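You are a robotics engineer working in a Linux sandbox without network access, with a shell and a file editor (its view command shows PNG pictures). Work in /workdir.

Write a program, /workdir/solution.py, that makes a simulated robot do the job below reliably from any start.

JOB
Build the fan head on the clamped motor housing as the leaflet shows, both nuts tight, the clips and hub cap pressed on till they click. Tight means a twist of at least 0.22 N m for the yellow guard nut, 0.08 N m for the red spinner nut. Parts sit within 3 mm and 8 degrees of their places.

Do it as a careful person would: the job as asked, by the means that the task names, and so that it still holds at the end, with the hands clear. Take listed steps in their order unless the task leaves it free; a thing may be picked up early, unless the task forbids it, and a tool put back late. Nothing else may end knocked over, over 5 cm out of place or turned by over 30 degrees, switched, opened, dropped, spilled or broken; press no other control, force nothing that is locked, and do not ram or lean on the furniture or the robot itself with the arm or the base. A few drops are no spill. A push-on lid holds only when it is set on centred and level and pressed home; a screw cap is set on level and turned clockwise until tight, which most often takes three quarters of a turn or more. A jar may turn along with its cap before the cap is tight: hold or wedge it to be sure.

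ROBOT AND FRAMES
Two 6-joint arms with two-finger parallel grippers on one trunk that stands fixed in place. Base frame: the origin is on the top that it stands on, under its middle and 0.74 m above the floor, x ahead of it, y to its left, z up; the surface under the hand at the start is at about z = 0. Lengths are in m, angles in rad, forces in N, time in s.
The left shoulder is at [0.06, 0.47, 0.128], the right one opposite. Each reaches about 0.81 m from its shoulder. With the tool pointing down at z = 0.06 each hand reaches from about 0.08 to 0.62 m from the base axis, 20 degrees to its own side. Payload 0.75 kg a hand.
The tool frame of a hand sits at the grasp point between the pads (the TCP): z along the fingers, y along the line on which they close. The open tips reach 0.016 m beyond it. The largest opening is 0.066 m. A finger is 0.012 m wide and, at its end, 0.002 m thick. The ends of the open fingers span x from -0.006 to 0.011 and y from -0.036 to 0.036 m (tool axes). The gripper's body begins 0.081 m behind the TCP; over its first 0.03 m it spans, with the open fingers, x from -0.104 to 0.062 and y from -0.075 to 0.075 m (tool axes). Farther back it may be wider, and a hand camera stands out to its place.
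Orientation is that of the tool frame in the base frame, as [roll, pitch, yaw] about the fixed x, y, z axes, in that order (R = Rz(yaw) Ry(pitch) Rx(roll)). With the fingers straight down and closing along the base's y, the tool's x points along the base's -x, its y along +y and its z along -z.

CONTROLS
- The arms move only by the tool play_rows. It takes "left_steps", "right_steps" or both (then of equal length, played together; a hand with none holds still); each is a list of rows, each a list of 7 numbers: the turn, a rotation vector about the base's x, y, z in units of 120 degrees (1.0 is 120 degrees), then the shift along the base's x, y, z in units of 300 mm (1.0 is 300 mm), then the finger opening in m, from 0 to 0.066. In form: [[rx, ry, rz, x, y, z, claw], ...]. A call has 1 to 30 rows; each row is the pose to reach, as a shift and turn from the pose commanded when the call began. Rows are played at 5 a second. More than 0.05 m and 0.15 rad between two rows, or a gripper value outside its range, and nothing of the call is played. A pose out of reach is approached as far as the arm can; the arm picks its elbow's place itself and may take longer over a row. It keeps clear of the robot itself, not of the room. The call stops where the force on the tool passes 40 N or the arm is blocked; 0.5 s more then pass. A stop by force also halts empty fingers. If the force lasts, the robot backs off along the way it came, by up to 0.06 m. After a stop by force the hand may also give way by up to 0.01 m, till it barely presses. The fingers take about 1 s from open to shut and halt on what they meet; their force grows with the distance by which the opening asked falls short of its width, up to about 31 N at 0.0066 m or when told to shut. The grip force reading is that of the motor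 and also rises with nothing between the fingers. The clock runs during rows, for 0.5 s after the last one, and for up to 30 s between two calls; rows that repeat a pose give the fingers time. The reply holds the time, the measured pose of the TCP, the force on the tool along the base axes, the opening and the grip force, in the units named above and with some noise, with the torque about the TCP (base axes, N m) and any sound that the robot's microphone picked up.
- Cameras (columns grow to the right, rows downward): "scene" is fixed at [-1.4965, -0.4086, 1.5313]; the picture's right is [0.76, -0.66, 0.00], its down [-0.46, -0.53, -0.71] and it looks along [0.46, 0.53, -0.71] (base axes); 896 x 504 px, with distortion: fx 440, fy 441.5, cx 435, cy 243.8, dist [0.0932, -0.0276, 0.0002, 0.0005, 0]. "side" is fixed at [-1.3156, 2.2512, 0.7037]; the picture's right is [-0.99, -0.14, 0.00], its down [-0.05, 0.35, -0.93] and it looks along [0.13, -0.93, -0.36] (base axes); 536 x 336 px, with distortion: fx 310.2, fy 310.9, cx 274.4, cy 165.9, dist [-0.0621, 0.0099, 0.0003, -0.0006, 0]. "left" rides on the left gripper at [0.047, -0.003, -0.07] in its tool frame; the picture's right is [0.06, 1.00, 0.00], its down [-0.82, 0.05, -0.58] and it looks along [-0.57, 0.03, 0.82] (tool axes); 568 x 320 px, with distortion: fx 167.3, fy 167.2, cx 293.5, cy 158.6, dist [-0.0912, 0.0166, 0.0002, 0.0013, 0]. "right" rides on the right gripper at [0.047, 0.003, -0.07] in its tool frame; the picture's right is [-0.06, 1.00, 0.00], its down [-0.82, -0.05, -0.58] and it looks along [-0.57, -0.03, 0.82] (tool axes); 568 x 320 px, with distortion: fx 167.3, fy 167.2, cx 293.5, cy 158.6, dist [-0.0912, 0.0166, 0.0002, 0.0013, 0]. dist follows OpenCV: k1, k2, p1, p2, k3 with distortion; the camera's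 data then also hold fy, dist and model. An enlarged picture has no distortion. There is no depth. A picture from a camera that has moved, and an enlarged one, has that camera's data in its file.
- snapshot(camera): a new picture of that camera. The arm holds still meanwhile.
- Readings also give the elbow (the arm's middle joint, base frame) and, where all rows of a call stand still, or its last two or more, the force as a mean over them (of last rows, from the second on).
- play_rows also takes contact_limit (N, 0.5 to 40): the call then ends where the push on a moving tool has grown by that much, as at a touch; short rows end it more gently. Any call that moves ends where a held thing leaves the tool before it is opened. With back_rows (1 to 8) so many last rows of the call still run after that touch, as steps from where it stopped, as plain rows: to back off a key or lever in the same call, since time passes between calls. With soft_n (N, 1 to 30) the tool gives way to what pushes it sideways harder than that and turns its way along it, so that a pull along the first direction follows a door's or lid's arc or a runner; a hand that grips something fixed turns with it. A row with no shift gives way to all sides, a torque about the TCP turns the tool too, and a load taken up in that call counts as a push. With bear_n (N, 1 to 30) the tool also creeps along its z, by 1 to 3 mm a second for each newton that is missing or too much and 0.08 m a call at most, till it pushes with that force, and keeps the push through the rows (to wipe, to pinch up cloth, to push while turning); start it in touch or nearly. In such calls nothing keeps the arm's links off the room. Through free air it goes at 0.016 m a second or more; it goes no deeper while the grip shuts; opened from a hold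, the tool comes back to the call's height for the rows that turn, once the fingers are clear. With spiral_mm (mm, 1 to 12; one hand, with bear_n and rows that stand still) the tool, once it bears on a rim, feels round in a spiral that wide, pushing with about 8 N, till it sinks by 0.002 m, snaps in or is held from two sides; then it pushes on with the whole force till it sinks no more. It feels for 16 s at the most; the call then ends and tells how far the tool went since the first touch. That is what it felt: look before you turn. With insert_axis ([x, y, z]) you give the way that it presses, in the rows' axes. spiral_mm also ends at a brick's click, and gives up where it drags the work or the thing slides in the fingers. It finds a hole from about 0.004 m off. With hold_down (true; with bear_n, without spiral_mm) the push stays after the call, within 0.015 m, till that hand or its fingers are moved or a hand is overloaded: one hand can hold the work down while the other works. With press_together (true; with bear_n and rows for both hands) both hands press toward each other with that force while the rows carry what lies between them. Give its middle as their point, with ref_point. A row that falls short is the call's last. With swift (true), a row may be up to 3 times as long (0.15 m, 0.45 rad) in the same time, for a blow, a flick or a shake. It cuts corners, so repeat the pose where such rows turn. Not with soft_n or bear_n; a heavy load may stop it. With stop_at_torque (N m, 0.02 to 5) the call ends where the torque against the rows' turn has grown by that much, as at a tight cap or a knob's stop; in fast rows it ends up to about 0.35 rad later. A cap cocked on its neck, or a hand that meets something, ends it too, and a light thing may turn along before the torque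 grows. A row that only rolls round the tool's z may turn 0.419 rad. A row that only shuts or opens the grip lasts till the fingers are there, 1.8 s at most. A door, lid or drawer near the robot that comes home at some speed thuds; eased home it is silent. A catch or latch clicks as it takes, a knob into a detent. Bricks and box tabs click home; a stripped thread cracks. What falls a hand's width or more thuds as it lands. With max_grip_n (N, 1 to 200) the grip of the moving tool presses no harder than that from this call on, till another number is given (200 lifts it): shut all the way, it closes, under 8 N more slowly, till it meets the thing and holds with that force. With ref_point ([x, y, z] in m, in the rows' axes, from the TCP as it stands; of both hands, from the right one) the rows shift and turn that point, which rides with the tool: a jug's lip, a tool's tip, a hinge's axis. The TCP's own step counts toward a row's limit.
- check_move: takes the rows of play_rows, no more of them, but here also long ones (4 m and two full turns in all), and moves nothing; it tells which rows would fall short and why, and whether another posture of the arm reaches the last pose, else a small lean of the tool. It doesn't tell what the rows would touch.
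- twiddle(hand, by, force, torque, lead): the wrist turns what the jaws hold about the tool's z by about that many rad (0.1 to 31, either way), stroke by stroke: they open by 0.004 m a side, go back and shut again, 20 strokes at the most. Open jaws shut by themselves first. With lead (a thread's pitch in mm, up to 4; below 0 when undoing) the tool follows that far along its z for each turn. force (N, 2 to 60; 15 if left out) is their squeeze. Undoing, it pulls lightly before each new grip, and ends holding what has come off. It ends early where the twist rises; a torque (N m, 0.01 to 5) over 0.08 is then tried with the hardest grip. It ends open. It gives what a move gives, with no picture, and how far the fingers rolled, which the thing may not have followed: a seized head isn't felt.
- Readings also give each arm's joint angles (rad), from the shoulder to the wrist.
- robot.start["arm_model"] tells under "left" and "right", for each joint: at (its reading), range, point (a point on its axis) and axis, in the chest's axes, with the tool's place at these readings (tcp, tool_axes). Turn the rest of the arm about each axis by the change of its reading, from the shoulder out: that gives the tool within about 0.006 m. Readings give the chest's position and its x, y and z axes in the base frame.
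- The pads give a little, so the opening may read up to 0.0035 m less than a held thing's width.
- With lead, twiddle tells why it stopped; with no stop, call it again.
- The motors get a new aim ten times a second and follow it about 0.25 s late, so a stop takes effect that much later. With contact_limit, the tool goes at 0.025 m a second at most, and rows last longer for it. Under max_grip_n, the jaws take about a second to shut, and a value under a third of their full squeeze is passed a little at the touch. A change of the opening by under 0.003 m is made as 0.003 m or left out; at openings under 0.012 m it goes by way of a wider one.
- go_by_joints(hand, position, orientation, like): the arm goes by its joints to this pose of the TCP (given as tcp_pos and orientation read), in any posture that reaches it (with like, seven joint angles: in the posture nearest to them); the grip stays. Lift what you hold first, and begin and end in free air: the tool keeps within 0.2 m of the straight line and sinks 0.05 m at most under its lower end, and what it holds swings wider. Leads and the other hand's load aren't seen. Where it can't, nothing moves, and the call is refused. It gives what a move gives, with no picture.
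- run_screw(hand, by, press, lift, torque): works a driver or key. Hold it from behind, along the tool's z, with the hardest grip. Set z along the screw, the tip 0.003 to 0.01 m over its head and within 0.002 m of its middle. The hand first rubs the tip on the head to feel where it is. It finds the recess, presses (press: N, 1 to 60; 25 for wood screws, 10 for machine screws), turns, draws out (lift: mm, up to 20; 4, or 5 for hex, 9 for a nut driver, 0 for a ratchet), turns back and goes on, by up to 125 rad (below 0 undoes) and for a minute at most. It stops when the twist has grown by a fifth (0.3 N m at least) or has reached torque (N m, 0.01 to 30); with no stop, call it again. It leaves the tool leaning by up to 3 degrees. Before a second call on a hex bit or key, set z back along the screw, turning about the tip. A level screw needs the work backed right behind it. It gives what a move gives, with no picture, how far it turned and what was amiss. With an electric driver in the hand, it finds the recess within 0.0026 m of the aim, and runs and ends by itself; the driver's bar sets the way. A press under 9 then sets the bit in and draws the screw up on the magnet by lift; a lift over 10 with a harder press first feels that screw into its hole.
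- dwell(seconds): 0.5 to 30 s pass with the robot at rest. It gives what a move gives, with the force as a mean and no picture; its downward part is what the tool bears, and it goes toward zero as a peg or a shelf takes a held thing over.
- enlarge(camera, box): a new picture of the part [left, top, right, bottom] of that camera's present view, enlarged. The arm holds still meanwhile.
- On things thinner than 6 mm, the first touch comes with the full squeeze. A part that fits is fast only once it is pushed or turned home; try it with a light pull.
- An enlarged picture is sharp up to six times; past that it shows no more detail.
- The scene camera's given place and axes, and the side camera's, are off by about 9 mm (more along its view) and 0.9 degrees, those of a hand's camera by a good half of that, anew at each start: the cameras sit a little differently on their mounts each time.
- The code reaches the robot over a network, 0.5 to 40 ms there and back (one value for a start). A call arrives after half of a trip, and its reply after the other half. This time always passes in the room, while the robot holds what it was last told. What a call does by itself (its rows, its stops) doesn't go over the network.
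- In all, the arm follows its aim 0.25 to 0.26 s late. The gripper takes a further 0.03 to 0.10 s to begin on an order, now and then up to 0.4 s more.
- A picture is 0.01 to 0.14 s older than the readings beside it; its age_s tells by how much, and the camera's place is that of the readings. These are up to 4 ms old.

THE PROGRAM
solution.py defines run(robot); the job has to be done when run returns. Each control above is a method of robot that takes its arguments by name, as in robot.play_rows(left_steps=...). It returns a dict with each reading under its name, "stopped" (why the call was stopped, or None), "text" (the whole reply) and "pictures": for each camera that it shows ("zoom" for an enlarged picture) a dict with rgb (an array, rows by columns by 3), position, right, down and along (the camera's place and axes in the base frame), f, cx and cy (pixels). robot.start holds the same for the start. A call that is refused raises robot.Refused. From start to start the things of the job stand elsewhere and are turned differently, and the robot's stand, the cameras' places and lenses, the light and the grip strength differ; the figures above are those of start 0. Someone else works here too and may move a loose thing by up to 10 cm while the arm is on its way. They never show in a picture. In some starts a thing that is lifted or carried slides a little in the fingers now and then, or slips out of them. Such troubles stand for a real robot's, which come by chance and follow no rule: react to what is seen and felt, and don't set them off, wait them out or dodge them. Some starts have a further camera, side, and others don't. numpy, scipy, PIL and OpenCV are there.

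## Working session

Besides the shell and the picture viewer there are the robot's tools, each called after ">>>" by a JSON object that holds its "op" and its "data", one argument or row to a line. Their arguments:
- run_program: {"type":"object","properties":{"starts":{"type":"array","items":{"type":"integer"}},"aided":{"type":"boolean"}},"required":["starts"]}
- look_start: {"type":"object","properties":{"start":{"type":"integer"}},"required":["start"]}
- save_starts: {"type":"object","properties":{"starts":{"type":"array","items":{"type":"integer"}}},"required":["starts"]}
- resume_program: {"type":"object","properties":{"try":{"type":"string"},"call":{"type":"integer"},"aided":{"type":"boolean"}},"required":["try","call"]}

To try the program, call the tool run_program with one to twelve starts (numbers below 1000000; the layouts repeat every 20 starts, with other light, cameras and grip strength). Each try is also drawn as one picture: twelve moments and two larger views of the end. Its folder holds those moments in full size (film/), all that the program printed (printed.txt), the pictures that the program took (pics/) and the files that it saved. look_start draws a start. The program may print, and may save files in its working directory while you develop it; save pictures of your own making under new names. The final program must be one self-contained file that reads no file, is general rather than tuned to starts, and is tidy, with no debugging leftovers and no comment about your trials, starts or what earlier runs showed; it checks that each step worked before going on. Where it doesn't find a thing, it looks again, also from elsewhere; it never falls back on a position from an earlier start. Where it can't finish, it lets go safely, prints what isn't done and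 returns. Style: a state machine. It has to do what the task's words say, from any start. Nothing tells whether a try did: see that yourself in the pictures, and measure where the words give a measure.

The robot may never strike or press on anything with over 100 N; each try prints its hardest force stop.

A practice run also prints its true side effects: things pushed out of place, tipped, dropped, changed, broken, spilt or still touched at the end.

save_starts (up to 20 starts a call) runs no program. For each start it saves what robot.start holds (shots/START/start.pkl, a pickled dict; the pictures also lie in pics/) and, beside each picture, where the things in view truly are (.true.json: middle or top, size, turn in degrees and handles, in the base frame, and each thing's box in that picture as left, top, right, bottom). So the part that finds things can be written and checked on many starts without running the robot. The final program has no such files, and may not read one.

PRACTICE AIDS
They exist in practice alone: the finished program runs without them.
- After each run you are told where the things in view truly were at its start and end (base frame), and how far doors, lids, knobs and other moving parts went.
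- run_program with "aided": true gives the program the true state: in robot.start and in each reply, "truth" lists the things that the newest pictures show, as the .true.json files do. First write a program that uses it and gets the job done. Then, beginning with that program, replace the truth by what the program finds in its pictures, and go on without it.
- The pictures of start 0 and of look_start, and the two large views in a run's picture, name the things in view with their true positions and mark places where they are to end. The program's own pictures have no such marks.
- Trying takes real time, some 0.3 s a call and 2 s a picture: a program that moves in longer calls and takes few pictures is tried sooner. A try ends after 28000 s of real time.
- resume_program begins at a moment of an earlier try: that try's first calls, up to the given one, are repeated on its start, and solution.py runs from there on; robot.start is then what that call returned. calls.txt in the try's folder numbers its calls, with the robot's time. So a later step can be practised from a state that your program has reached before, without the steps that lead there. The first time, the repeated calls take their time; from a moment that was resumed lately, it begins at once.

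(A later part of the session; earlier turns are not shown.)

```bash
cd /workdir; cat src/e_arm.py src/f_bench.py
```

```text
# ---------------------------------------------------------------- moving an arm

class Trouble(Exception):
    """A step did not go as it should."""


def tool_pose(position, facing, lean=0.0):
    """The fingers point down, or lean out by `lean` the way that the camera is facing."""
    return pose(position, pointing_down(facing) @ turn([0, -lean, 0]))


def raised(frame, height):
    return pose(UP * height) @ frame


class Arm:
    """One arm: moves the true tool to true poses in spite of soft, sticking joints."""
    OPEN = 0.066
    UPPER, FORE, HAND, CROOK = 0.306, 0.300, 0.200, 0.197     # links, and the upper arm's bend (rad)
    REACH = 0.596           # shoulder to wrist
    BEHIND = 0.025          # how far the upper arm may swing out beyond its foot
    STIFFNESS = np.array([43.0, 265.0, 227.0, 10.0, 37.0, 10.0]) * 0.8      # N m per rad
    AIM_NOISE = np.diag([0.0007] * 3 + [0.002] * 3) ** 2

    def __init__(self, robot, side, world):
        self.robot, self.side = robot, side
        self.calibration = world.admit(Calibration(robot.start, side))
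        self.chain = self.calibration.chain
        self.lens = View(robot.start['pictures'][side], self.calibration)
        self.lens.rgb, self.heard = None, ''
        self.note(robot.start)
        self.opening, self.held = self.OPEN, None
        # Two sags and six frictions, learnt on the way together with the error of the commanded pose.
        self.give = np.array([0.052, 0.017, 0.0018, 0.032, 0.009, 0.003, 0.0038, 0.0022])
        self.doubt = np.diag(np.r_[[0.003] * 3, [0.006] * 3, 0.12 * self.give[:2], 0.25 * self.give[2:]]) ** 2
        self.commanded = self.chain.forward(self.command(self.angles))[0]

    def note(self, reply):
        rough = np.array(reply[self.side + '_joint angles'])[JOINTS]
        exact = self.chain.solve(tool_reading(reply, self.side), rough)
        self.angles = rough if exact is None or np.abs(exact - rough).max() > 0.01 else exact
        self.width = reply[self.side + '_grip_width']
        self.twist = reply[self.side + '_wrist_torque'][2]
        self.heard += str(reply.get('heard') or '')
        self.lens.angles, self.lens.opening = self.angles, self.width

    @property
    def tool(self):
        return self.calibration.tool(self.angles)

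    # ------------------------------------------------------------ postures

    def polar(self, tool):
        """A tool pose as distance, bearing and height from the shoulder, roll and tilt."""
        x, y = tool[:2, 3] - self.chain.shoulder[:2]
        bearing = math.atan2(y, x)
        axes = turn(-UP * bearing) @ tool[:3, :3]
        tilt = np.cross(-UP, axes[:, 2])
        tilt *= math.asin(min(1.0, length(tilt))) / max(length(tilt), 1e-9)
        roll = yaw_of(turn(-tilt) @ axes @ pointing_down(0).T)
        return np.array([math.hypot(x, y), bearing, tool[2, 3], roll, tilt[0], tilt[1]])

    def from_polar(self, values):
        distance, bearing, height, roll = values[:4]
        position = self.chain.shoulder * [1, 1, 0] + heading(bearing) * distance + UP * height
        return pose(position, turn(UP * bearing) @ turn([values[4], values[5], 0]) @ pointing_down(roll))

    def stretch(self, tool):
        """How far the wrist is from the shoulder, and how far the upper arm swings out sideways behind it."""
        wrist = tool[:3, 3] - self.HAND * tool[:3, 2] - self.chain.shoulder
        reach = length(wrist)
        cosine = (self.UPPER ** 2 + reach ** 2 - self.FORE ** 2) / (2 * self.UPPER * reach)
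        rise = math.asin(wrist[2] / reach) + math.acos(min(1.0, cosine)) + self.CROOK
        return reach, self.UPPER * math.cos(rise) * wrist[1] / length(wrist[:2]) * np.sign(self.chain.shoulder[1])

    def strain(self, tool):
        """How awkward a pose is; infinite if the arm cannot take it."""
        reach, behind = self.stretch(tool)
        if not 0.19 < reach < self.REACH or behind > self.BEHIND + 0.02:
            return math.inf
        roll = abs(self.polar(tool)[3])
        if roll > 2.75:
            return math.inf
        return (max(0, reach - 0.56) / 0.03) ** 2 + (max(0, 0.3 - reach) / 0.1) ** 2 + (max(0, behind) / 0.03) ** 2 + 0.08 * roll ** 2

    def eased(self, tool):
        """The pose, leant as little as brings it within reach and keeps the upper arm in."""
        values = self.polar(tool)
        for _ in range(70):
            reach, behind = self.stretch(tool)
            if reach < self.REACH and behind < self.BEHIND:
                break
            values[5] += -0.01 if reach > 0.5 else 0.01
            tool = self.from_polar(values)
        return tool

    def sweep(self, first, second, stride=0.035):
        """Poses from `first` (left out) to `second`, swept round the shoulder."""
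        start, change = self.polar(first), self.polar(second) - self.polar(first)
        way = max(length(change[:3] * [1, start[0], 1]), 0.25 * (abs(change[1] + change[3]) + length(change[4:])))
        count = max(1, math.ceil(way / stride))
        return [self.from_polar(start + change * i / count) for i in range(1, count + 1)]

    def crossings(self, first, last):
        """Ways from one pose to another: the plain sweep, then with the hand drawn in for the swing."""
        ends = [self.polar(first), self.polar(last)]
        nearer = min(ends[0][0], ends[1][0])
        for radius in (None, nearer, max(nearer - 0.08, 0.22)):
            corners = [first, *(self.from_polar(np.r_[radius, end[1:]]) for end in ends if radius), last]
            yield [self.eased(tool) for tool in [first] + [tool for leg in zip(corners, corners[1:]) for tool in self.sweep(*leg)]]

    # ------------------------------------------------------------ commands

    def slack(self, angles):
        """What `give` is multiplied by to tell each joint's sag and friction in this posture."""
        points = self.chain.forward(angles)[2][:, :2]
        lever = length(points[4] - points[1])
        sag, friction = np.zeros((2, 6, 8))
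        sag[1, 0], sag[2, 1] = lever, length(points[4] - points[2])
        friction[:, 2:] = np.diag([1, lever + 0.156, 1, 1, 1, 1])
        return sag, friction

    def command(self, angles, ways=np.zeros(6)):
        """The command that leaves the joints at `angles` when they come there in the given directions."""
        sag, friction = self.slack(angles)
        return angles - sag @ self.give + ways * (friction @ self.give)

    def play(self, commands, opening, **options):
        """Plays commanded joint angles as rows; tells whether the robot played them to the end."""
        poses, last = [], self.commanded
        for command in commands:
            tool = self.chain.forward(command)[0]
            shift, spin = tool[:3, 3] - last[:3, 3], turn_vector(tool[:3, :3] @ last[:3, :3].T)
            parts = max(1, math.ceil(max(length(shift) / 0.048, length(spin) / 0.145)))
            poses += [pose(last[:3, 3] + shift * i / parts, turn(spin * i / parts) @ last[:3, :3]) for i in range(1, parts + 1)]
            last = tool
        while poses:
            count = min(len(poses), 20 if 30 < len(poses) < 40 else 30)
            batch, poses, origin = poses[:count], poses[count:], self.commanded
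            rows = [[*(turn_vector(tool[:3, :3] @ origin[:3, :3].T) / (2 * math.pi / 3)),
                     *((tool[:3, 3] - origin[:3, 3]) / 0.3), opening] for tool in batch]
            reply = self.robot.play_rows(**{self.side + '_steps': np.array(rows).tolist()}, **options)
            self.note(reply)
            self.commanded, self.opening = batch[-1], opening
            if reply['stopped'] or any('out of reach' in key for key in reply):
                self.lose_command()
                return False
        return True

    def lose_command(self):
        """The robot has changed its aim by itself, so that the arm stays where it is."""
        self.commanded = self.chain.forward(self.command(self.angles))[0]
        self.doubt[:6, :6] += np.diag([0.005] * 3 + [0.02] * 3) ** 2

    def track(self, path, opening=None, free=True):
        """Takes the joints through `path`, each led by its friction, and leaves them at ease."""
        path = np.array([self.angles, *path])
        ways = np.clip(np.diff(path, axis=0) * (len(path) - 1) / 0.0008, -1, 1)
        commands = [self.command(angles, way) for angles, way in zip(path[:-1], [ways[0], *ways])]
        commands += [self.command(path[-1] + left * (path[-2] - path[-1]), ways[-1]) for left in (0.4, 0.1, 0, 0)]
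        done = self.play(commands + [self.command(path[-1])], self.opening if opening is None else opening)
        if done and free:
            self.learn(path, ways[-1])
        return done

    def learn(self, path, ways):
        """Refines sag, friction and the commanded pose from how far the joints ended off their aim."""
        tool, jacobian, _ = self.chain.forward(path[-1])
        sag, friction = self.slack(path[-1])
        back = np.linalg.inv(jacobian)
        slopes = np.hstack([back[:, :3], back[:, 3:] @ tool[:3, :3], sag - ways[:, None] * friction])
        stuck = (np.abs(ways) < 1) | (np.abs(path[-1] - path[max(0, len(path) - 4)]) < 0.003)
        noise = back @ self.AIM_NOISE @ back.T + np.diag(0.0004 + stuck * 2 * (friction @ self.give)) ** 2
        travel = min(np.abs(path[-1] - path[0]).max(), 1.0)
        self.doubt[:6, :6] += np.diag([0.0001 + 0.0005 * travel] * 3 + [0.0002 + 0.0015 * travel] * 3) ** 2
        misses = self.angles - path[-1]
        weights = np.linalg.inv(slopes @ self.doubt @ slopes.T + noise)
        gain = self.doubt @ slopes.T @ weights / max(1.0, misses @ weights @ misses / 40)
        step = gain @ misses
        self.doubt -= gain @ slopes @ self.doubt
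        self.commanded = pose(self.commanded[:3, 3] + step[:3], self.commanded[:3, :3] @ turn(step[3:6]))
        self.give = np.maximum(self.give + step[6:], 0.0005)

    def follow(self, tools, **options):
        path = [self.angles]
        for tool in tools:
            path.append(self.calibration.angles_for(tool, path[-1]))
            if path[-1] is None:
                raise Trouble(f'the {self.side} arm cannot reach a place on its way')
        return self.track(path[1:], **options)

    def glide(self, tool, stride=0.01, **options):
        return self.follow(self.sweep(self.tool, tool, stride), **options)

    def trim(self, goal, point, within=0.0003):
        """With the wrist alone, brings a point that rides with the tool right above its place at `goal`."""
        for _ in range(5):
            tool = self.tool
            miss = np.r_[(apply(goal, point) - apply(tool, point))[:2], turn_vector(goal[:3, :3] @ tool[:3, :3].T)[2]]
            if length(miss * [1, 1, 0.1]) < within:
                break
            jacobian = self.chain.forward(self.angles + self.calibration.value[:6])[1][:, 3:]
            slopes = np.vstack([(jacobian[:3] - cross_matrix(tool[:3, :3] @ point) @ jacobian[3:])[:2], jacobian[5]])
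            self.track([self.angles + np.r_[0, 0, 0, np.clip(np.linalg.solve(slopes, miss), -0.03, 0.03)]])

    def feel_down(self, goal, careful=0.0):
        """Lowers the tool to `goal` or till it sinks no more, in shorter steps while it is more than `careful` above it."""
        gap = self.tool[2, 3] - goal[2, 3]
        while gap > 0.001:
            self.glide(raised(goal, max(gap - (0.0055 if gap > careful else 0.009), -0.003)), 0.004, free=False)
            before, gap = gap, self.tool[2, 3] - goal[2, 3]
            if gap > before - 0.001:
                break

    def push(self, force):
        """Bears down with about this force from where the hand is; 0 leaves it at ease."""
        bend = self.chain.forward(self.angles)[1][2] * -force / self.STIFFNESS
        return self.play([self.command(self.angles + bend)] * 2, self.opening)

    def press(self, most):
        """Bears down harder and harder till something clicks; tells whether it did."""
        self.heard = ''
        for force in range(8, most + 1, 4):
            if not self.push(force) or 'snap' in self.heard:
                break
        self.push(0)
        return 'snap' in self.heard

    def roll(self, angle, drop=0.0, **options):
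        """Turns the last joint to `angle` while the shoulder lets the hand sink by `drop`."""
        change = np.array([0, -drop / self.chain.forward(self.angles)[1][2, 1], 0, 0, 0, angle - self.angles[5]])
        count = max(1, math.ceil(abs(change[5]) / 0.14))
        ways = np.sign(change) * [0, 0.7, 0, 0, 0, 1]
        return self.play([self.command(self.angles + change * i / count, ways) for i in range(1, count + 1)], self.opening, **options)

    def wind(self, angle):
        """Winds the last joint's command on by a small angle; tells the twist that resists."""
        self.play([self.chain.solve(self.commanded, self.angles) + np.eye(6)[5] * angle] * 2, self.opening)
        return self.twist

    def set_fingers(self, opening):
        reply = self.robot.play_rows(**{self.side + '_steps': [[0.0] * 6 + [opening]] * 3})
        self.opening = opening
        self.note(reply)

    # ------------------------------------------------------------ pictures

    def picture(self, box=None):
        if box is None:
            picture = self.robot.snapshot(camera=self.side)['pictures'][self.side]
        else:
            picture = self.robot.enlarge(camera=self.side, box=[float(edge) for edge in box])['pictures']['zoom']
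        exact = self.chain.solve(camera_pose(picture) @ inverse(self.calibration.drawn_mount), self.angles)
        return View(picture, self.calibration, self.angles if exact is None else exact, self.width)

    def close_up(self, pixels, zoom=6.0):
        """A picture, enlarged by `zoom` at most, that takes in the given pixels."""
        size = np.array([self.lens.width, self.lens.height], float)
        low, high = np.clip(pixels.min(0), 0, size), np.clip(pixels.max(0), 0, size)
        span = size * np.clip((1.08 * (high - low) / size).max(), 1 / np.clip(zoom, 1, 6), 1)
        corner = np.clip((low + high - span) / 2, 0, size - span)
        return self.picture(np.r_[corner, corner + span])

# ---------------------------------------------------------------- the bench: what is on it, and ways across it

class Part:
    """One thing on the bench; `thing` is where it rests, and None while it is held or not found."""

    def __init__(self, shape, step=0, base=None, at=(0.0, 0.0)):
        self.shape, self.step, self.base, self.thing = shape, step, base, None
        self.place = shape.fit and level_pose(*at, shape.fit.z, shape.fit.yaw)
        self.mounted = base is None
        self.last_seen = None

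    @property
    def seat(self):
        """Where it is to end."""
        frame = self.thing.frame if self.mounted else self.base.seat @ self.place
        return level_pose(*frame[:3, 3], yaw_of(frame))

    @property
    def lodged(self):
        """Whether it sits on its mate, home or not."""
        offset = self.thing.position - self.seat[:3, 3]
        return length(offset[:2]) < 0.003 and -0.003 < offset[2] < self.shape.fit.mouth


class Held:
    """A part in a hand, kept in the camera's axes."""

    def __init__(self, part, arm):
        self.part, self.shape, self.calibration = part, part.shape, arm.calibration
        self.in_camera = inverse(arm.lens.camera) @ part.thing.frame

    @property
    def in_tool(self):
        return self.calibration.mount @ self.in_camera

    def fills(self, width):
        """Whether the part may be what keeps the fingers this far apart."""
        return -0.003 < width - self.shape.hold.width < 0.003

    def hull(self):
        return apply(self.in_tool, [(x + ring * math.cos(angle), y + ring * math.sin(angle), low)
                                    for x, y, radius, low, _ in self.shape.bulk for ring in np.arange(radius, 0, -0.02)
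                                    for angle in np.linspace(0, 2 * math.pi, 3 + int(ring / 0.004), endpoint=False)])


class Obstacle:
    def __init__(self, shape, frame):
        self.shape, self.position, self.back = shape, frame[:3, 3].tolist(), inverse(frame)


def clearance(points, obstacles, enough=0.03):
    """The least gap between the points and the obstacles, if it is less than `enough`."""
    gap, columns = enough, np.ascontiguousarray(points.T)
    low, high = columns.min(1).tolist(), columns.max(1).tolist()
    for obstacle in obstacles:
        (x, y, z), shape = obstacle.position, obstacle.shape
        span, top = 1.3 * shape.size + gap, z + shape.top + gap
        if low[0] - span < x < high[0] + span and low[1] - span < y < high[1] + span and low[2] < top:
            near = (columns[2] < top) & ((columns[0] - x) ** 2 + (columns[1] - y) ** 2 < span ** 2)
            if near.any():
                gap = min(gap, shape.distance(apply(obstacle.back, points[near])).min())
    return gap


def headroom(points, obstacles):
    """The least gap that the points leave to the obstacles as they go straight up."""
    return clearance((points + np.arange(0.015, 0.13, 0.015)[:, None, None] * UP).reshape(-1, 3), obstacles)


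class Bench:
    ROOM = 0.02     # kept between a travelling hand and everything else

    def __init__(self, robot, parts):
        self.world = World()
        self.arms = [Arm(robot, side, self.world) for side in ('left', 'right')]
        self.parts = parts

    def put(self, part, frame, **doubts):
        part.thing = self.world.admit(Thing(part.shape, frame, **doubts))

    def mate(self, part, frame):
        """Notes that the part sits on its base, about at `frame`."""
        base = part.base.thing
        self.put(part, inverse(base.frame) @ frame, base=base, shift=0.0007, rise=0.0025, tilt=0.02, spin=0.04)

    @staticmethod
    def forget(part):
        if part.thing:
            part.last_seen, part.thing = part.thing.position, None

    def obstacles(self, *but):
        known = [part for part in self.parts if part.thing and part not in but]
        return [Obstacle(Stand(), np.eye(4))] + [Obstacle(part.shape, part.thing.frame) for part in known]

    @staticmethod
    def hull(arm, opening=0.0):
        points = Fingers(max(opening, arm.width)).hull()
        return points if arm.held is None else np.vstack([points, arm.held.hull()])

    def viewpoint(self, arm, target, height, facing=None, slant=0.42):
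        """An easy pose from which the camera sees the point `target`, the finger tips `height` above it."""
        bearing = arm.polar(pose(target))[1]
        obstacles, hull = self.obstacles(), self.hull(arm)
        options = []
        for extra in (0, 0.03, 0.06, 0.1):
            for swing in np.arange(-2.4, 2.5, 0.4):
                back = heading(bearing + swing) * (math.tan(slant) * (0.086 + height + extra) - 0.047)
                upright = tool_pose(target - back + UP * (height + extra + Fingers.tip), bearing + swing)
                tool = arm.eased(upright)
                gap = clearance(apply(tool, hull), obstacles)
                wish = 0 if facing is None else 3 * wrap(bearing + swing - facing) ** 2
                lean = length(step_between(upright, tool)[3:])
                options.append((arm.strain(tool) + wish + 30 * extra + 20 * lean ** 2 + 1000 * max(0, self.ROOM - gap), tool))
        return min(options, key=RATING)[1]

    def travel(self, arm, goal, opening=None):
        """Takes the hand up, across and down to `goal`, high enough to clear loose parts wherever they are."""
        start, obstacles, hull = arm.tool, self.obstacles(), self.hull(arm, opening or 0.0)
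        loose = [part for part in self.parts if not (part.mounted and part.thing) and not (arm.held and arm.held.part is part)]
        clutter = max([0.02] + [min(part.shape.top, 0.09) for part in loose])
        best = (-math.inf, None)
        for height in np.arange(min(start[2, 3], goal[2, 3]), 0.36, 0.02):
            first, last = (raised(tool, max(0, height - tool[2, 3])) for tool in (start, goal))
            for bends, across in enumerate(arm.crossings(first, last)):
                gaps = [min(points[:, 2].min() - clutter, clearance(points, obstacles))
                        for points in (apply(tool, hull) for tool in across)]
                merit = min(min(gaps), self.ROOM) - 0.0004 * bends
                if merit > best[0] and all(arm.stretch(tool)[0] < arm.REACH + 0.002 for tool in across):
                    best = (merit, first, across, last)
                if min(gaps) >= self.ROOM or min(gaps[0], gaps[-1]) == min(gaps):
                    break
            if best[0] > self.ROOM - 0.001:
                break
        if best[0] < 0.004:
            raise Trouble(f'the {arm.side} arm has no free way')
        _, first, across, last = best
        up = [arm.eased(tool) for tool in arm.sweep(start, first, 0.02)[:-1]]
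        down = [arm.eased(tool) for tool in arm.sweep(last, goal, 0.02)[:-1]] + [goal] if last[2, 3] > goal[2, 3] else []
        if not arm.follow(up + across[not first[2, 3] > start[2, 3]:] + down, opening=opening):
            raise Trouble(f'the {arm.side} arm was stopped on its way')

    def park(self, arm):
        place = arm.chain.shoulder * [1, 0.9, 0] + [0.26, 0, 0.21]
        if length(arm.tool[:3, 3] - place) > 0.03:
            self.travel(arm, tool_pose(place, 0.0))

    def make_way(self, arm):
        for other in self.arms:
            if other is not arm:
                self.park(other)
```

```bash
cd /workdir; cat src/g_eyes.py src/h_plan.py
```

```text
# ---------------------------------------------------------------- looking

class Eyes:
    """Finds and measures things with the hand cameras."""
    # Lookouts of the left hand (x, y, facing, lean), mirrored for the right; they are tried a round at a time.
    LOOKOUTS = [[(0.27, 0.10, 0.0, 0.5), (0.20, 0.20, 0.0, 0.0), (0.37, 0.27, 0.0, 0.0), (0.30, 0.10, -1.57, 0.0)],
                [(0.30, 0.32, 1.4, 0.0), (0.22, 0.30, -1.57, 0.0), (0.36, 0.10, 0.0, 0.15), (0.25, 0.16, -0.4, 0.65)]]
    LOOKOUT_HEIGHT = 0.28
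    # How far a held part may move: along the pads, across them and up, then about these axes (nan: by its sag).
    GRIPPED = (0.0007, 0.0007, 0.0004, 0.004, 0.004, 0.04)
    STAYED = (0.00015, 0.00015, 0.00015, 0.003, 0.003, 0.004)
    SLID = (0.0006, 0.0003, 0.002, math.nan, 0.025, 0.06)
    KNOCKED = (0.0015, 0.0003, 0.002, math.nan, 0.1, 0.06)

    def __init__(self, bench):
        self.bench, self.world = bench, bench.world

    def hiders(self, arm, view, subject, margin=0.0):
        """Tests for the points, in the camera's axes, that the fingers, a held part or other things hide."""
        camera = view.camera
        blocks = [(Fingers(view.opening), arm.calibration.mount, 0.0006 + margin / 2)]
        blocks += [(other.shape, other.back @ camera, margin) for other in self.bench.obstacles(subject)]
        if arm.held and arm.held.part is not subject:
            blocks.append((arm.held.shape, inverse(arm.held.in_camera), margin))
        return [lambda spots, shape=shape, back=back, extra=extra: shape.hide(back[:3, 3], apply(back, spots), extra)
                for shape, back, extra in blocks]

    def sight(self, arm, part, guesses):
        """Fits the part to one new close-up, from each guess (its frame in the camera's axes, and the spread)."""
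        hiders, pixels = self.hiders(arm, arm.lens, part), []
        for frame, spread in guesses:
            edges = Edges(arm.lens, part.shape, frame, hiders)
            play = 2.5 * np.sqrt(np.einsum('ijk,kl,ijl->ij', edges.motion, spread, edges.motion)) + 3
            pixels += [edges.pixels - play, edges.pixels + play] * (len(edges) >= 10)
        if not pixels:
            return []
        zoom = EDGE_NOISE * length(guesses[0][0][:3, 3]) / arm.lens.focal[0] / part.shape.rough
        view = arm.close_up(np.vstack(pixels), zoom)
        hiders = self.hiders(arm, view, part)
        sightings = [Sighting(view, part.shape, frame, spread, hiders) for frame, spread in guesses]
        return [sighting for sighting in sightings if sighting.convincing]

    def record(self, sighting, thing):
        self.world.record(sighting, thing)
        self.world.solve()

    def look(self, arm, part):
        """Measures a resting part from where the hand is; tells whether it was seen where it should be."""
        sightings = self.sight(arm, part, [self.world.expect(arm.lens, part.thing)])
        if sightings:
            self.record(sightings[0], part.thing)
        return bool(sightings)

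    def look_at_fingers(self, arm):
        """Finds how the camera sits on the hand."""
        frame, spread = self.world.expect(arm.lens, None)
        fingers = Fingers(arm.width)
        pixels = Edges(arm.lens, fingers, frame).pixels
        sighting = Sighting(arm.close_up(np.vstack([pixels - 12, pixels + 12])), fingers, frame, spread)
        if sighting.convincing:
            self.record(sighting, None)
        return sighting.convincing

    def regard(self, arm, *changes):
        """Measures the held part anew; of the ways in which it may have moved, a later one has to fit clearly better."""
        held = arm.held
        tool = inverse(held.in_tool)
        pads = apply(tool, (0.003, 0, Fingers.tip - held.shape.hold.depth / 2))
        carry = carry_step(level_pose(*pads, math.atan2(-tool[0, 1], tool[1, 1])))
        spreads = [np.diag(np.where(np.isnan(change), held.shape.hold.sag, change)) ** 2 for change in changes]
        best = None
        for sighting in self.sight(arm, held.part, [(held.in_camera, carry @ spread @ carry.T) for spread in spreads]):
            if best is None or sighting.count > 1.15 * best.count + 2:
                best = sighting
        if best:
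            held.in_camera = best.frame
        return best is not None

    def spot(self, arm, view, part):
        """Looks closely at the places where a whole picture hints at the part; tells whether one of them is it."""
        shape, others = part.shape, self.bench.obstacles(part)
        chart = Chart(view, shape.cue, self.hiders(arm, view, part, 0.004))
        places = (place for place in chart.peaks(np.clip(shape.size, 0.02, 0.06))
                  if clearance(np.array([[*place, 0.005]]), others) > 0.002)
        turns = math.ceil((shape.period or 0) / 0.36) or 1
        for x, y in itertools.islice(places, 3):
            frames = [level_pose(x, y, 0, (shape.period or 0) * (i - turns // 2) / turns) for i in range(turns)]
            sightings = self.sight(arm, part, [self.world.expect_at(arm.lens, frame, 0.002 + 0.06 * shape.size, 0.1) for frame in frames])
            best = max(sightings, key=lambda sighting: sighting.share * sighting.count, default=None)
            if best and best.certain:
                seen = best.view.camera @ best.frame
                eye = best.view.camera[:3, 3]
                foot = eye + (seen[:3, 3] - eye) * eye[2] / (eye[2] - seen[2, 3])
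                if clearance(foot[None] + UP * 0.005, others) > 0.004:
                    self.bench.put(part, level_pose(*foot, yaw_of(seen)), shift=0.05)
                    self.record(best, part.thing)
                    return True
        return False

    def lookouts(self, near):
        """Arms and poses to search from; those round the point `near` come first."""
        if near is not None:
            target = near * [1, 1, 0]
            arm = min(self.bench.arms, key=lambda arm: length(target - arm.chain.shoulder))
            for swing in (0.0, 1.5, -1.5):
                yield arm, self.bench.viewpoint(arm, target, 0.2, arm.polar(pose(target))[1] + swing, slant=0.2)
        arms = sorted(self.bench.arms, key=lambda arm: abs(arm.tool[1, 3]))
        for lookouts in self.LOOKOUTS:
            for arm in arms:
                side = np.sign(arm.chain.shoulder[1])
                for x, y, facing, lean in lookouts:
                    yield arm, arm.eased(tool_pose((x, side * y, self.LOOKOUT_HEIGHT), side * facing, lean))
            arms.reverse()

    def search(self, parts):
        """Looks from one place after another till all these parts are found."""
        parts = [part for part in parts if part.thing is None]
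        if not parts:
            return
        for arm, tool in self.lookouts(parts[0].last_seen):
            self.bench.make_way(arm)
            self.bench.travel(arm, tool, opening=arm.OPEN)
            view, missed = arm.picture(), set()
            for part in parts:
                if part.thing is None and part.shape.name not in missed and not self.spot(arm, view, part):
                    missed.add(part.shape.name)
            if not missed:
                return
        raise Trouble('not found: ' + ', '.join(sorted(missed)))

    def calibrate(self, arm, housing, guards):
        """Looks at the housing and the nearest guard from several sides, which tells how the arm truly stands."""
        guard = min(guards, key=lambda part: length(part.thing.position - arm.chain.shoulder))
        self.bench.make_way(arm)
        seen = 0
        for part, height, swing in ((guard, 0.15, 0), (housing, 0.12, -0.9), (housing, 0.08, 0.9), (guard, 0.11, 1.2), (guard, 0.11, -1.2)):
            target = part.thing.position + UP * part.shape.top / 2
            self.bench.travel(arm, self.bench.viewpoint(arm, target, height, arm.polar(pose(target))[1] + swing))
            seen += self.look(arm, guard) + self.look(arm, housing)
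        return seen >= 5

# ---------------------------------------------------------------- choosing parts, arms and grips

class Station:
    """A place where a part is taken or left, with what stands round it and the height that it is come to from."""
    LEANS = (0.0, 0.15, -0.15, 0.3, -0.3, 0.45, -0.45, 0.62, -0.62)
    FACINGS = 24

    def __init__(self, shape, frame, obstacles, seat=False):
        self.shape, self.frame, self.seat = shape, frame, seat
        middle = apply(frame, [UP * shape.top / 2])
        self.obstacles = [other for other in obstacles if clearance(middle, [other]) > 0]
        self.hull = Fingers(shape.hold.width + 0.006 if seat else shape.hold.opening).hull()
        self.rise = shape.fit.clear + 0.004 if seat else 0.02
        self.known = {}

    def grips(self):
        """Poses of the tool, in the part's frame, that grip it. A nut's upright grip has it on the wrist's axis."""
        hold = self.shape.hold
        corners = [(x, 0, Fingers.tip) for x in (Fingers.far, Fingers.near)]
        for lean in self.LEANS:
            pad = np.array([0.0 if self.shape.fit.thread and not lean else 0.0033, 0, Fingers.tip - hold.depth / 2])
            tool = tool_pose((0, 0, 0), 0.0, lean)
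            tool[:3, 3] = -apply(tool, pad) * [1, 1, 0] + UP * (hold.floor - apply(tool, corners)[:, 2].min())
            for facing in np.arange(self.FACINGS) * 2 * math.pi / self.FACINGS:
                if not (hold.out and abs(wrap(facing - math.pi / 4, math.pi / 2)) < 0.3):
                    for side in (-1, 1) if hold.out else (0,):
                        yield lean, side, facing, level_pose(0, 0, 0, facing) @ tool @ pose((0, side * hold.out, 0))

    def strain(self, arm, tool):
        strain = arm.strain(tool)
        return strain if strain == math.inf else max(strain, arm.strain(raised(tool, self.rise))) + 12 * (1 + tool[2, 2])

    def crowding(self, tool):
        points = apply(tool, self.hull)
        gap = min(clearance(points + UP * 0.002, self.obstacles), points[self.hull[:, 2] < -0.02, 2].min())
        if gap > 0.001:
            gap = min(gap, headroom(points, self.obstacles))
        return 5 * math.exp(-gap / 0.005) if gap > 0.001 else math.inf

    def easiest(self, arm, options):
        """Of options (kind, tool pose, choice), the effort and choice of each kind's easiest."""
        best = {}
        for strain, kind, tool, choice in sorted(((self.strain(arm, option[1]), *option) for option in options), key=RATING):
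            to_beat = best.get(kind, (math.inf,))[0]
            if strain + 0.2 < to_beat:
                effort = strain + self.crowding(tool)
                if effort < to_beat:
                    best[kind] = effort, choice
        return best

    def ways(self, arm, keyed):
        """The easiest grip of each kind; grips of one kind differ only by a turn that the part may be given."""
        if (arm, keyed) not in self.known:
            self.known[arm, keyed] = self.easiest(arm, [
                ((lean, side, keyed and round(wrap(facing + 0.001, keyed), 2)), self.frame @ grip, grip)
                for lean, side, facing, grip in self.grips() if not (lean and self.seat and self.shape.fit.thread)])
        return self.known[arm, keyed]

    def best_turn(self, arm):
        """The effort and turn with which the arm best leaves here what it holds."""
        period = self.seat and self.shape.keyed or 2 * math.pi / self.FACINGS
        turns = [level_pose(0, 0, 0, period * i) for i in range(round(2 * math.pi / period))]
        options = [(None, self.frame @ turned @ inverse(arm.held.in_tool), turned) for turned in turns]
        return self.easiest(arm, options).get(None, (math.inf, None))


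class Move:
    """Taking a part with one arm and grip from one station to another."""

    def __init__(self, effort=math.inf, part=None, arm=None, grip=None, source=None, station=None):
        self.effort, self.part, self.arm, self.grip, self.source, self.station = effort, part, arm, grip, source, station

    def __lt__(self, other):
        return self.effort < other.effort


class Planner:
    DETOUR = 4.0    # effort of setting a part down and gripping it anew
    SPOTS = [(x, y) for x in np.arange(0.10, 0.5, 0.04) for y in np.arange(-0.36, 0.37, 0.04)]

    def __init__(self, bench):
        self.bench = bench

    def scene(self, part):
        """What stands on the bench when this part's turn has come."""
        earlier = [other for other in self.bench.parts if other.step < part.step and not other.mounted]
        return self.bench.obstacles(part, *earlier) + [Obstacle(other.shape, other.seat) for other in earlier]

    def source(self, part, later=False):
        return Station(part.shape, part.thing.frame, self.scene(part) if later else self.bench.obstacles(part))

    def seat(self, part):
        return Station(part.shape, part.seat, self.scene(part), seat=True)

    def ease(self, station):
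        """The effort of the easiest grip there."""
        return min((effort for arm in self.bench.arms for effort, _ in station.ways(arm, None).values()), default=math.inf)

    def route(self, part, source, station):
        keyed = part.shape.keyed if station.seat else None
        moves = [Move(effort + station.ways(arm, keyed)[kind][0], part, arm, grip, source, station)
                 for arm in self.bench.arms for kind, (effort, grip) in source.ways(arm, keyed).items()
                 if kind in station.ways(arm, keyed)]
        return min(moves, default=Move())

    def spots(self, part, arms):
        """Free places on the bench, now and later; those that the given arms reach best come first."""
        shape, obstacles = part.shape, self.bench.obstacles(part) + self.scene(part)
        ring = np.array([heading(angle) * shape.size + UP * z for angle in np.arange(0, 6.28, 0.4) for z in (0.005, 0.05, 0.09)])
        rated = []
        for spot in self.SPOTS:
            gap = clearance(ring + [*spot, 0], obstacles, 0.07)
            if gap > 0.03 and clearance(np.array([[*spot, 0.005]]), obstacles, 2 * shape.size) > shape.size:
                reaches = [length(spot - arm.chain.shoulder[:2]) for arm in arms]
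                rated.append((sum(max(0, reach - 0.5, 0.34 - reach) for reach in reaches) - gap, spot))
        return [Station(shape, level_pose(*spot, 0), obstacles) for _, spot in sorted(rated, key=RATING)[:8]]

    def detour(self, part, source, seat):
        """The best move to a free place from which the part can then be taken to its seat."""
        takers, givers = ([arm for arm in self.bench.arms if station.ways(arm, None)] for station in (source, seat))
        teams = [[arm] for arm in takers if arm in givers] or [self.bench.arms]
        best = Move()
        for team in teams if takers else []:
            for station in self.spots(part, team)[:8 // len(teams)]:
                move = self.route(part, source, station)
                if move < best:
                    move.effort += self.DETOUR + self.route(part, station, seat).effort
                    best = min(best, move)
        return best

    def plan(self, part):
        source, seat = self.source(part), self.seat(part)
        move = self.route(part, source, seat)
        return move if move.effort < self.ease(source) + self.DETOUR + 1 else min(move, self.detour(part, source, seat))

    def allot(self, parts):
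        """Gives like parts those of their places that suit them best; returns the part to take next."""
        lodged = [part for part in parts if part.lodged]
        if lodged or len(parts) == 1:
            return (lodged or parts)[0]
        places, seats = [part.place for part in parts], [self.seat(part) for part in parts]
        efforts = [[min(self.route(part, source, seat).effort, 2 * self.DETOUR) + length((source.frame - seat.frame)[:2, 3]) ** 2
                    for seat in seats] for part, source in zip(parts, map(self.source, parts))]
        order = min(itertools.permutations(range(len(parts))), key=lambda order: sum(row[i] for row, i in zip(efforts, order)))
        for part, i in zip(parts, order):
            part.place = places[i]
        return min(((row[i], part) for part, row, i in zip(parts, efforts, order)), key=RATING)[1]

    def clear_up(self, parts):
        """A move for one of these parts that would be hard to get at when its turn has come, if there is one."""
        for part in parts:
            source = self.source(part)
            if self.ease(self.source(part, later=True)) > self.ease(source) + self.DETOUR / 2:
                move = self.detour(part, source, self.seat(part))
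                if move.part:
                    return move
        return None

    def stowage(self, arm):
        """The best free place to set down what the arm holds."""
        options = [(station.best_turn(arm)[0], station) for station in self.spots(arm.held.part, [arm])]
        effort, station = min(options, key=RATING, default=(math.inf, None))
        if effort == math.inf:
            raise Trouble(f'there is no free place for the {arm.held.shape.name}')
        return station
```

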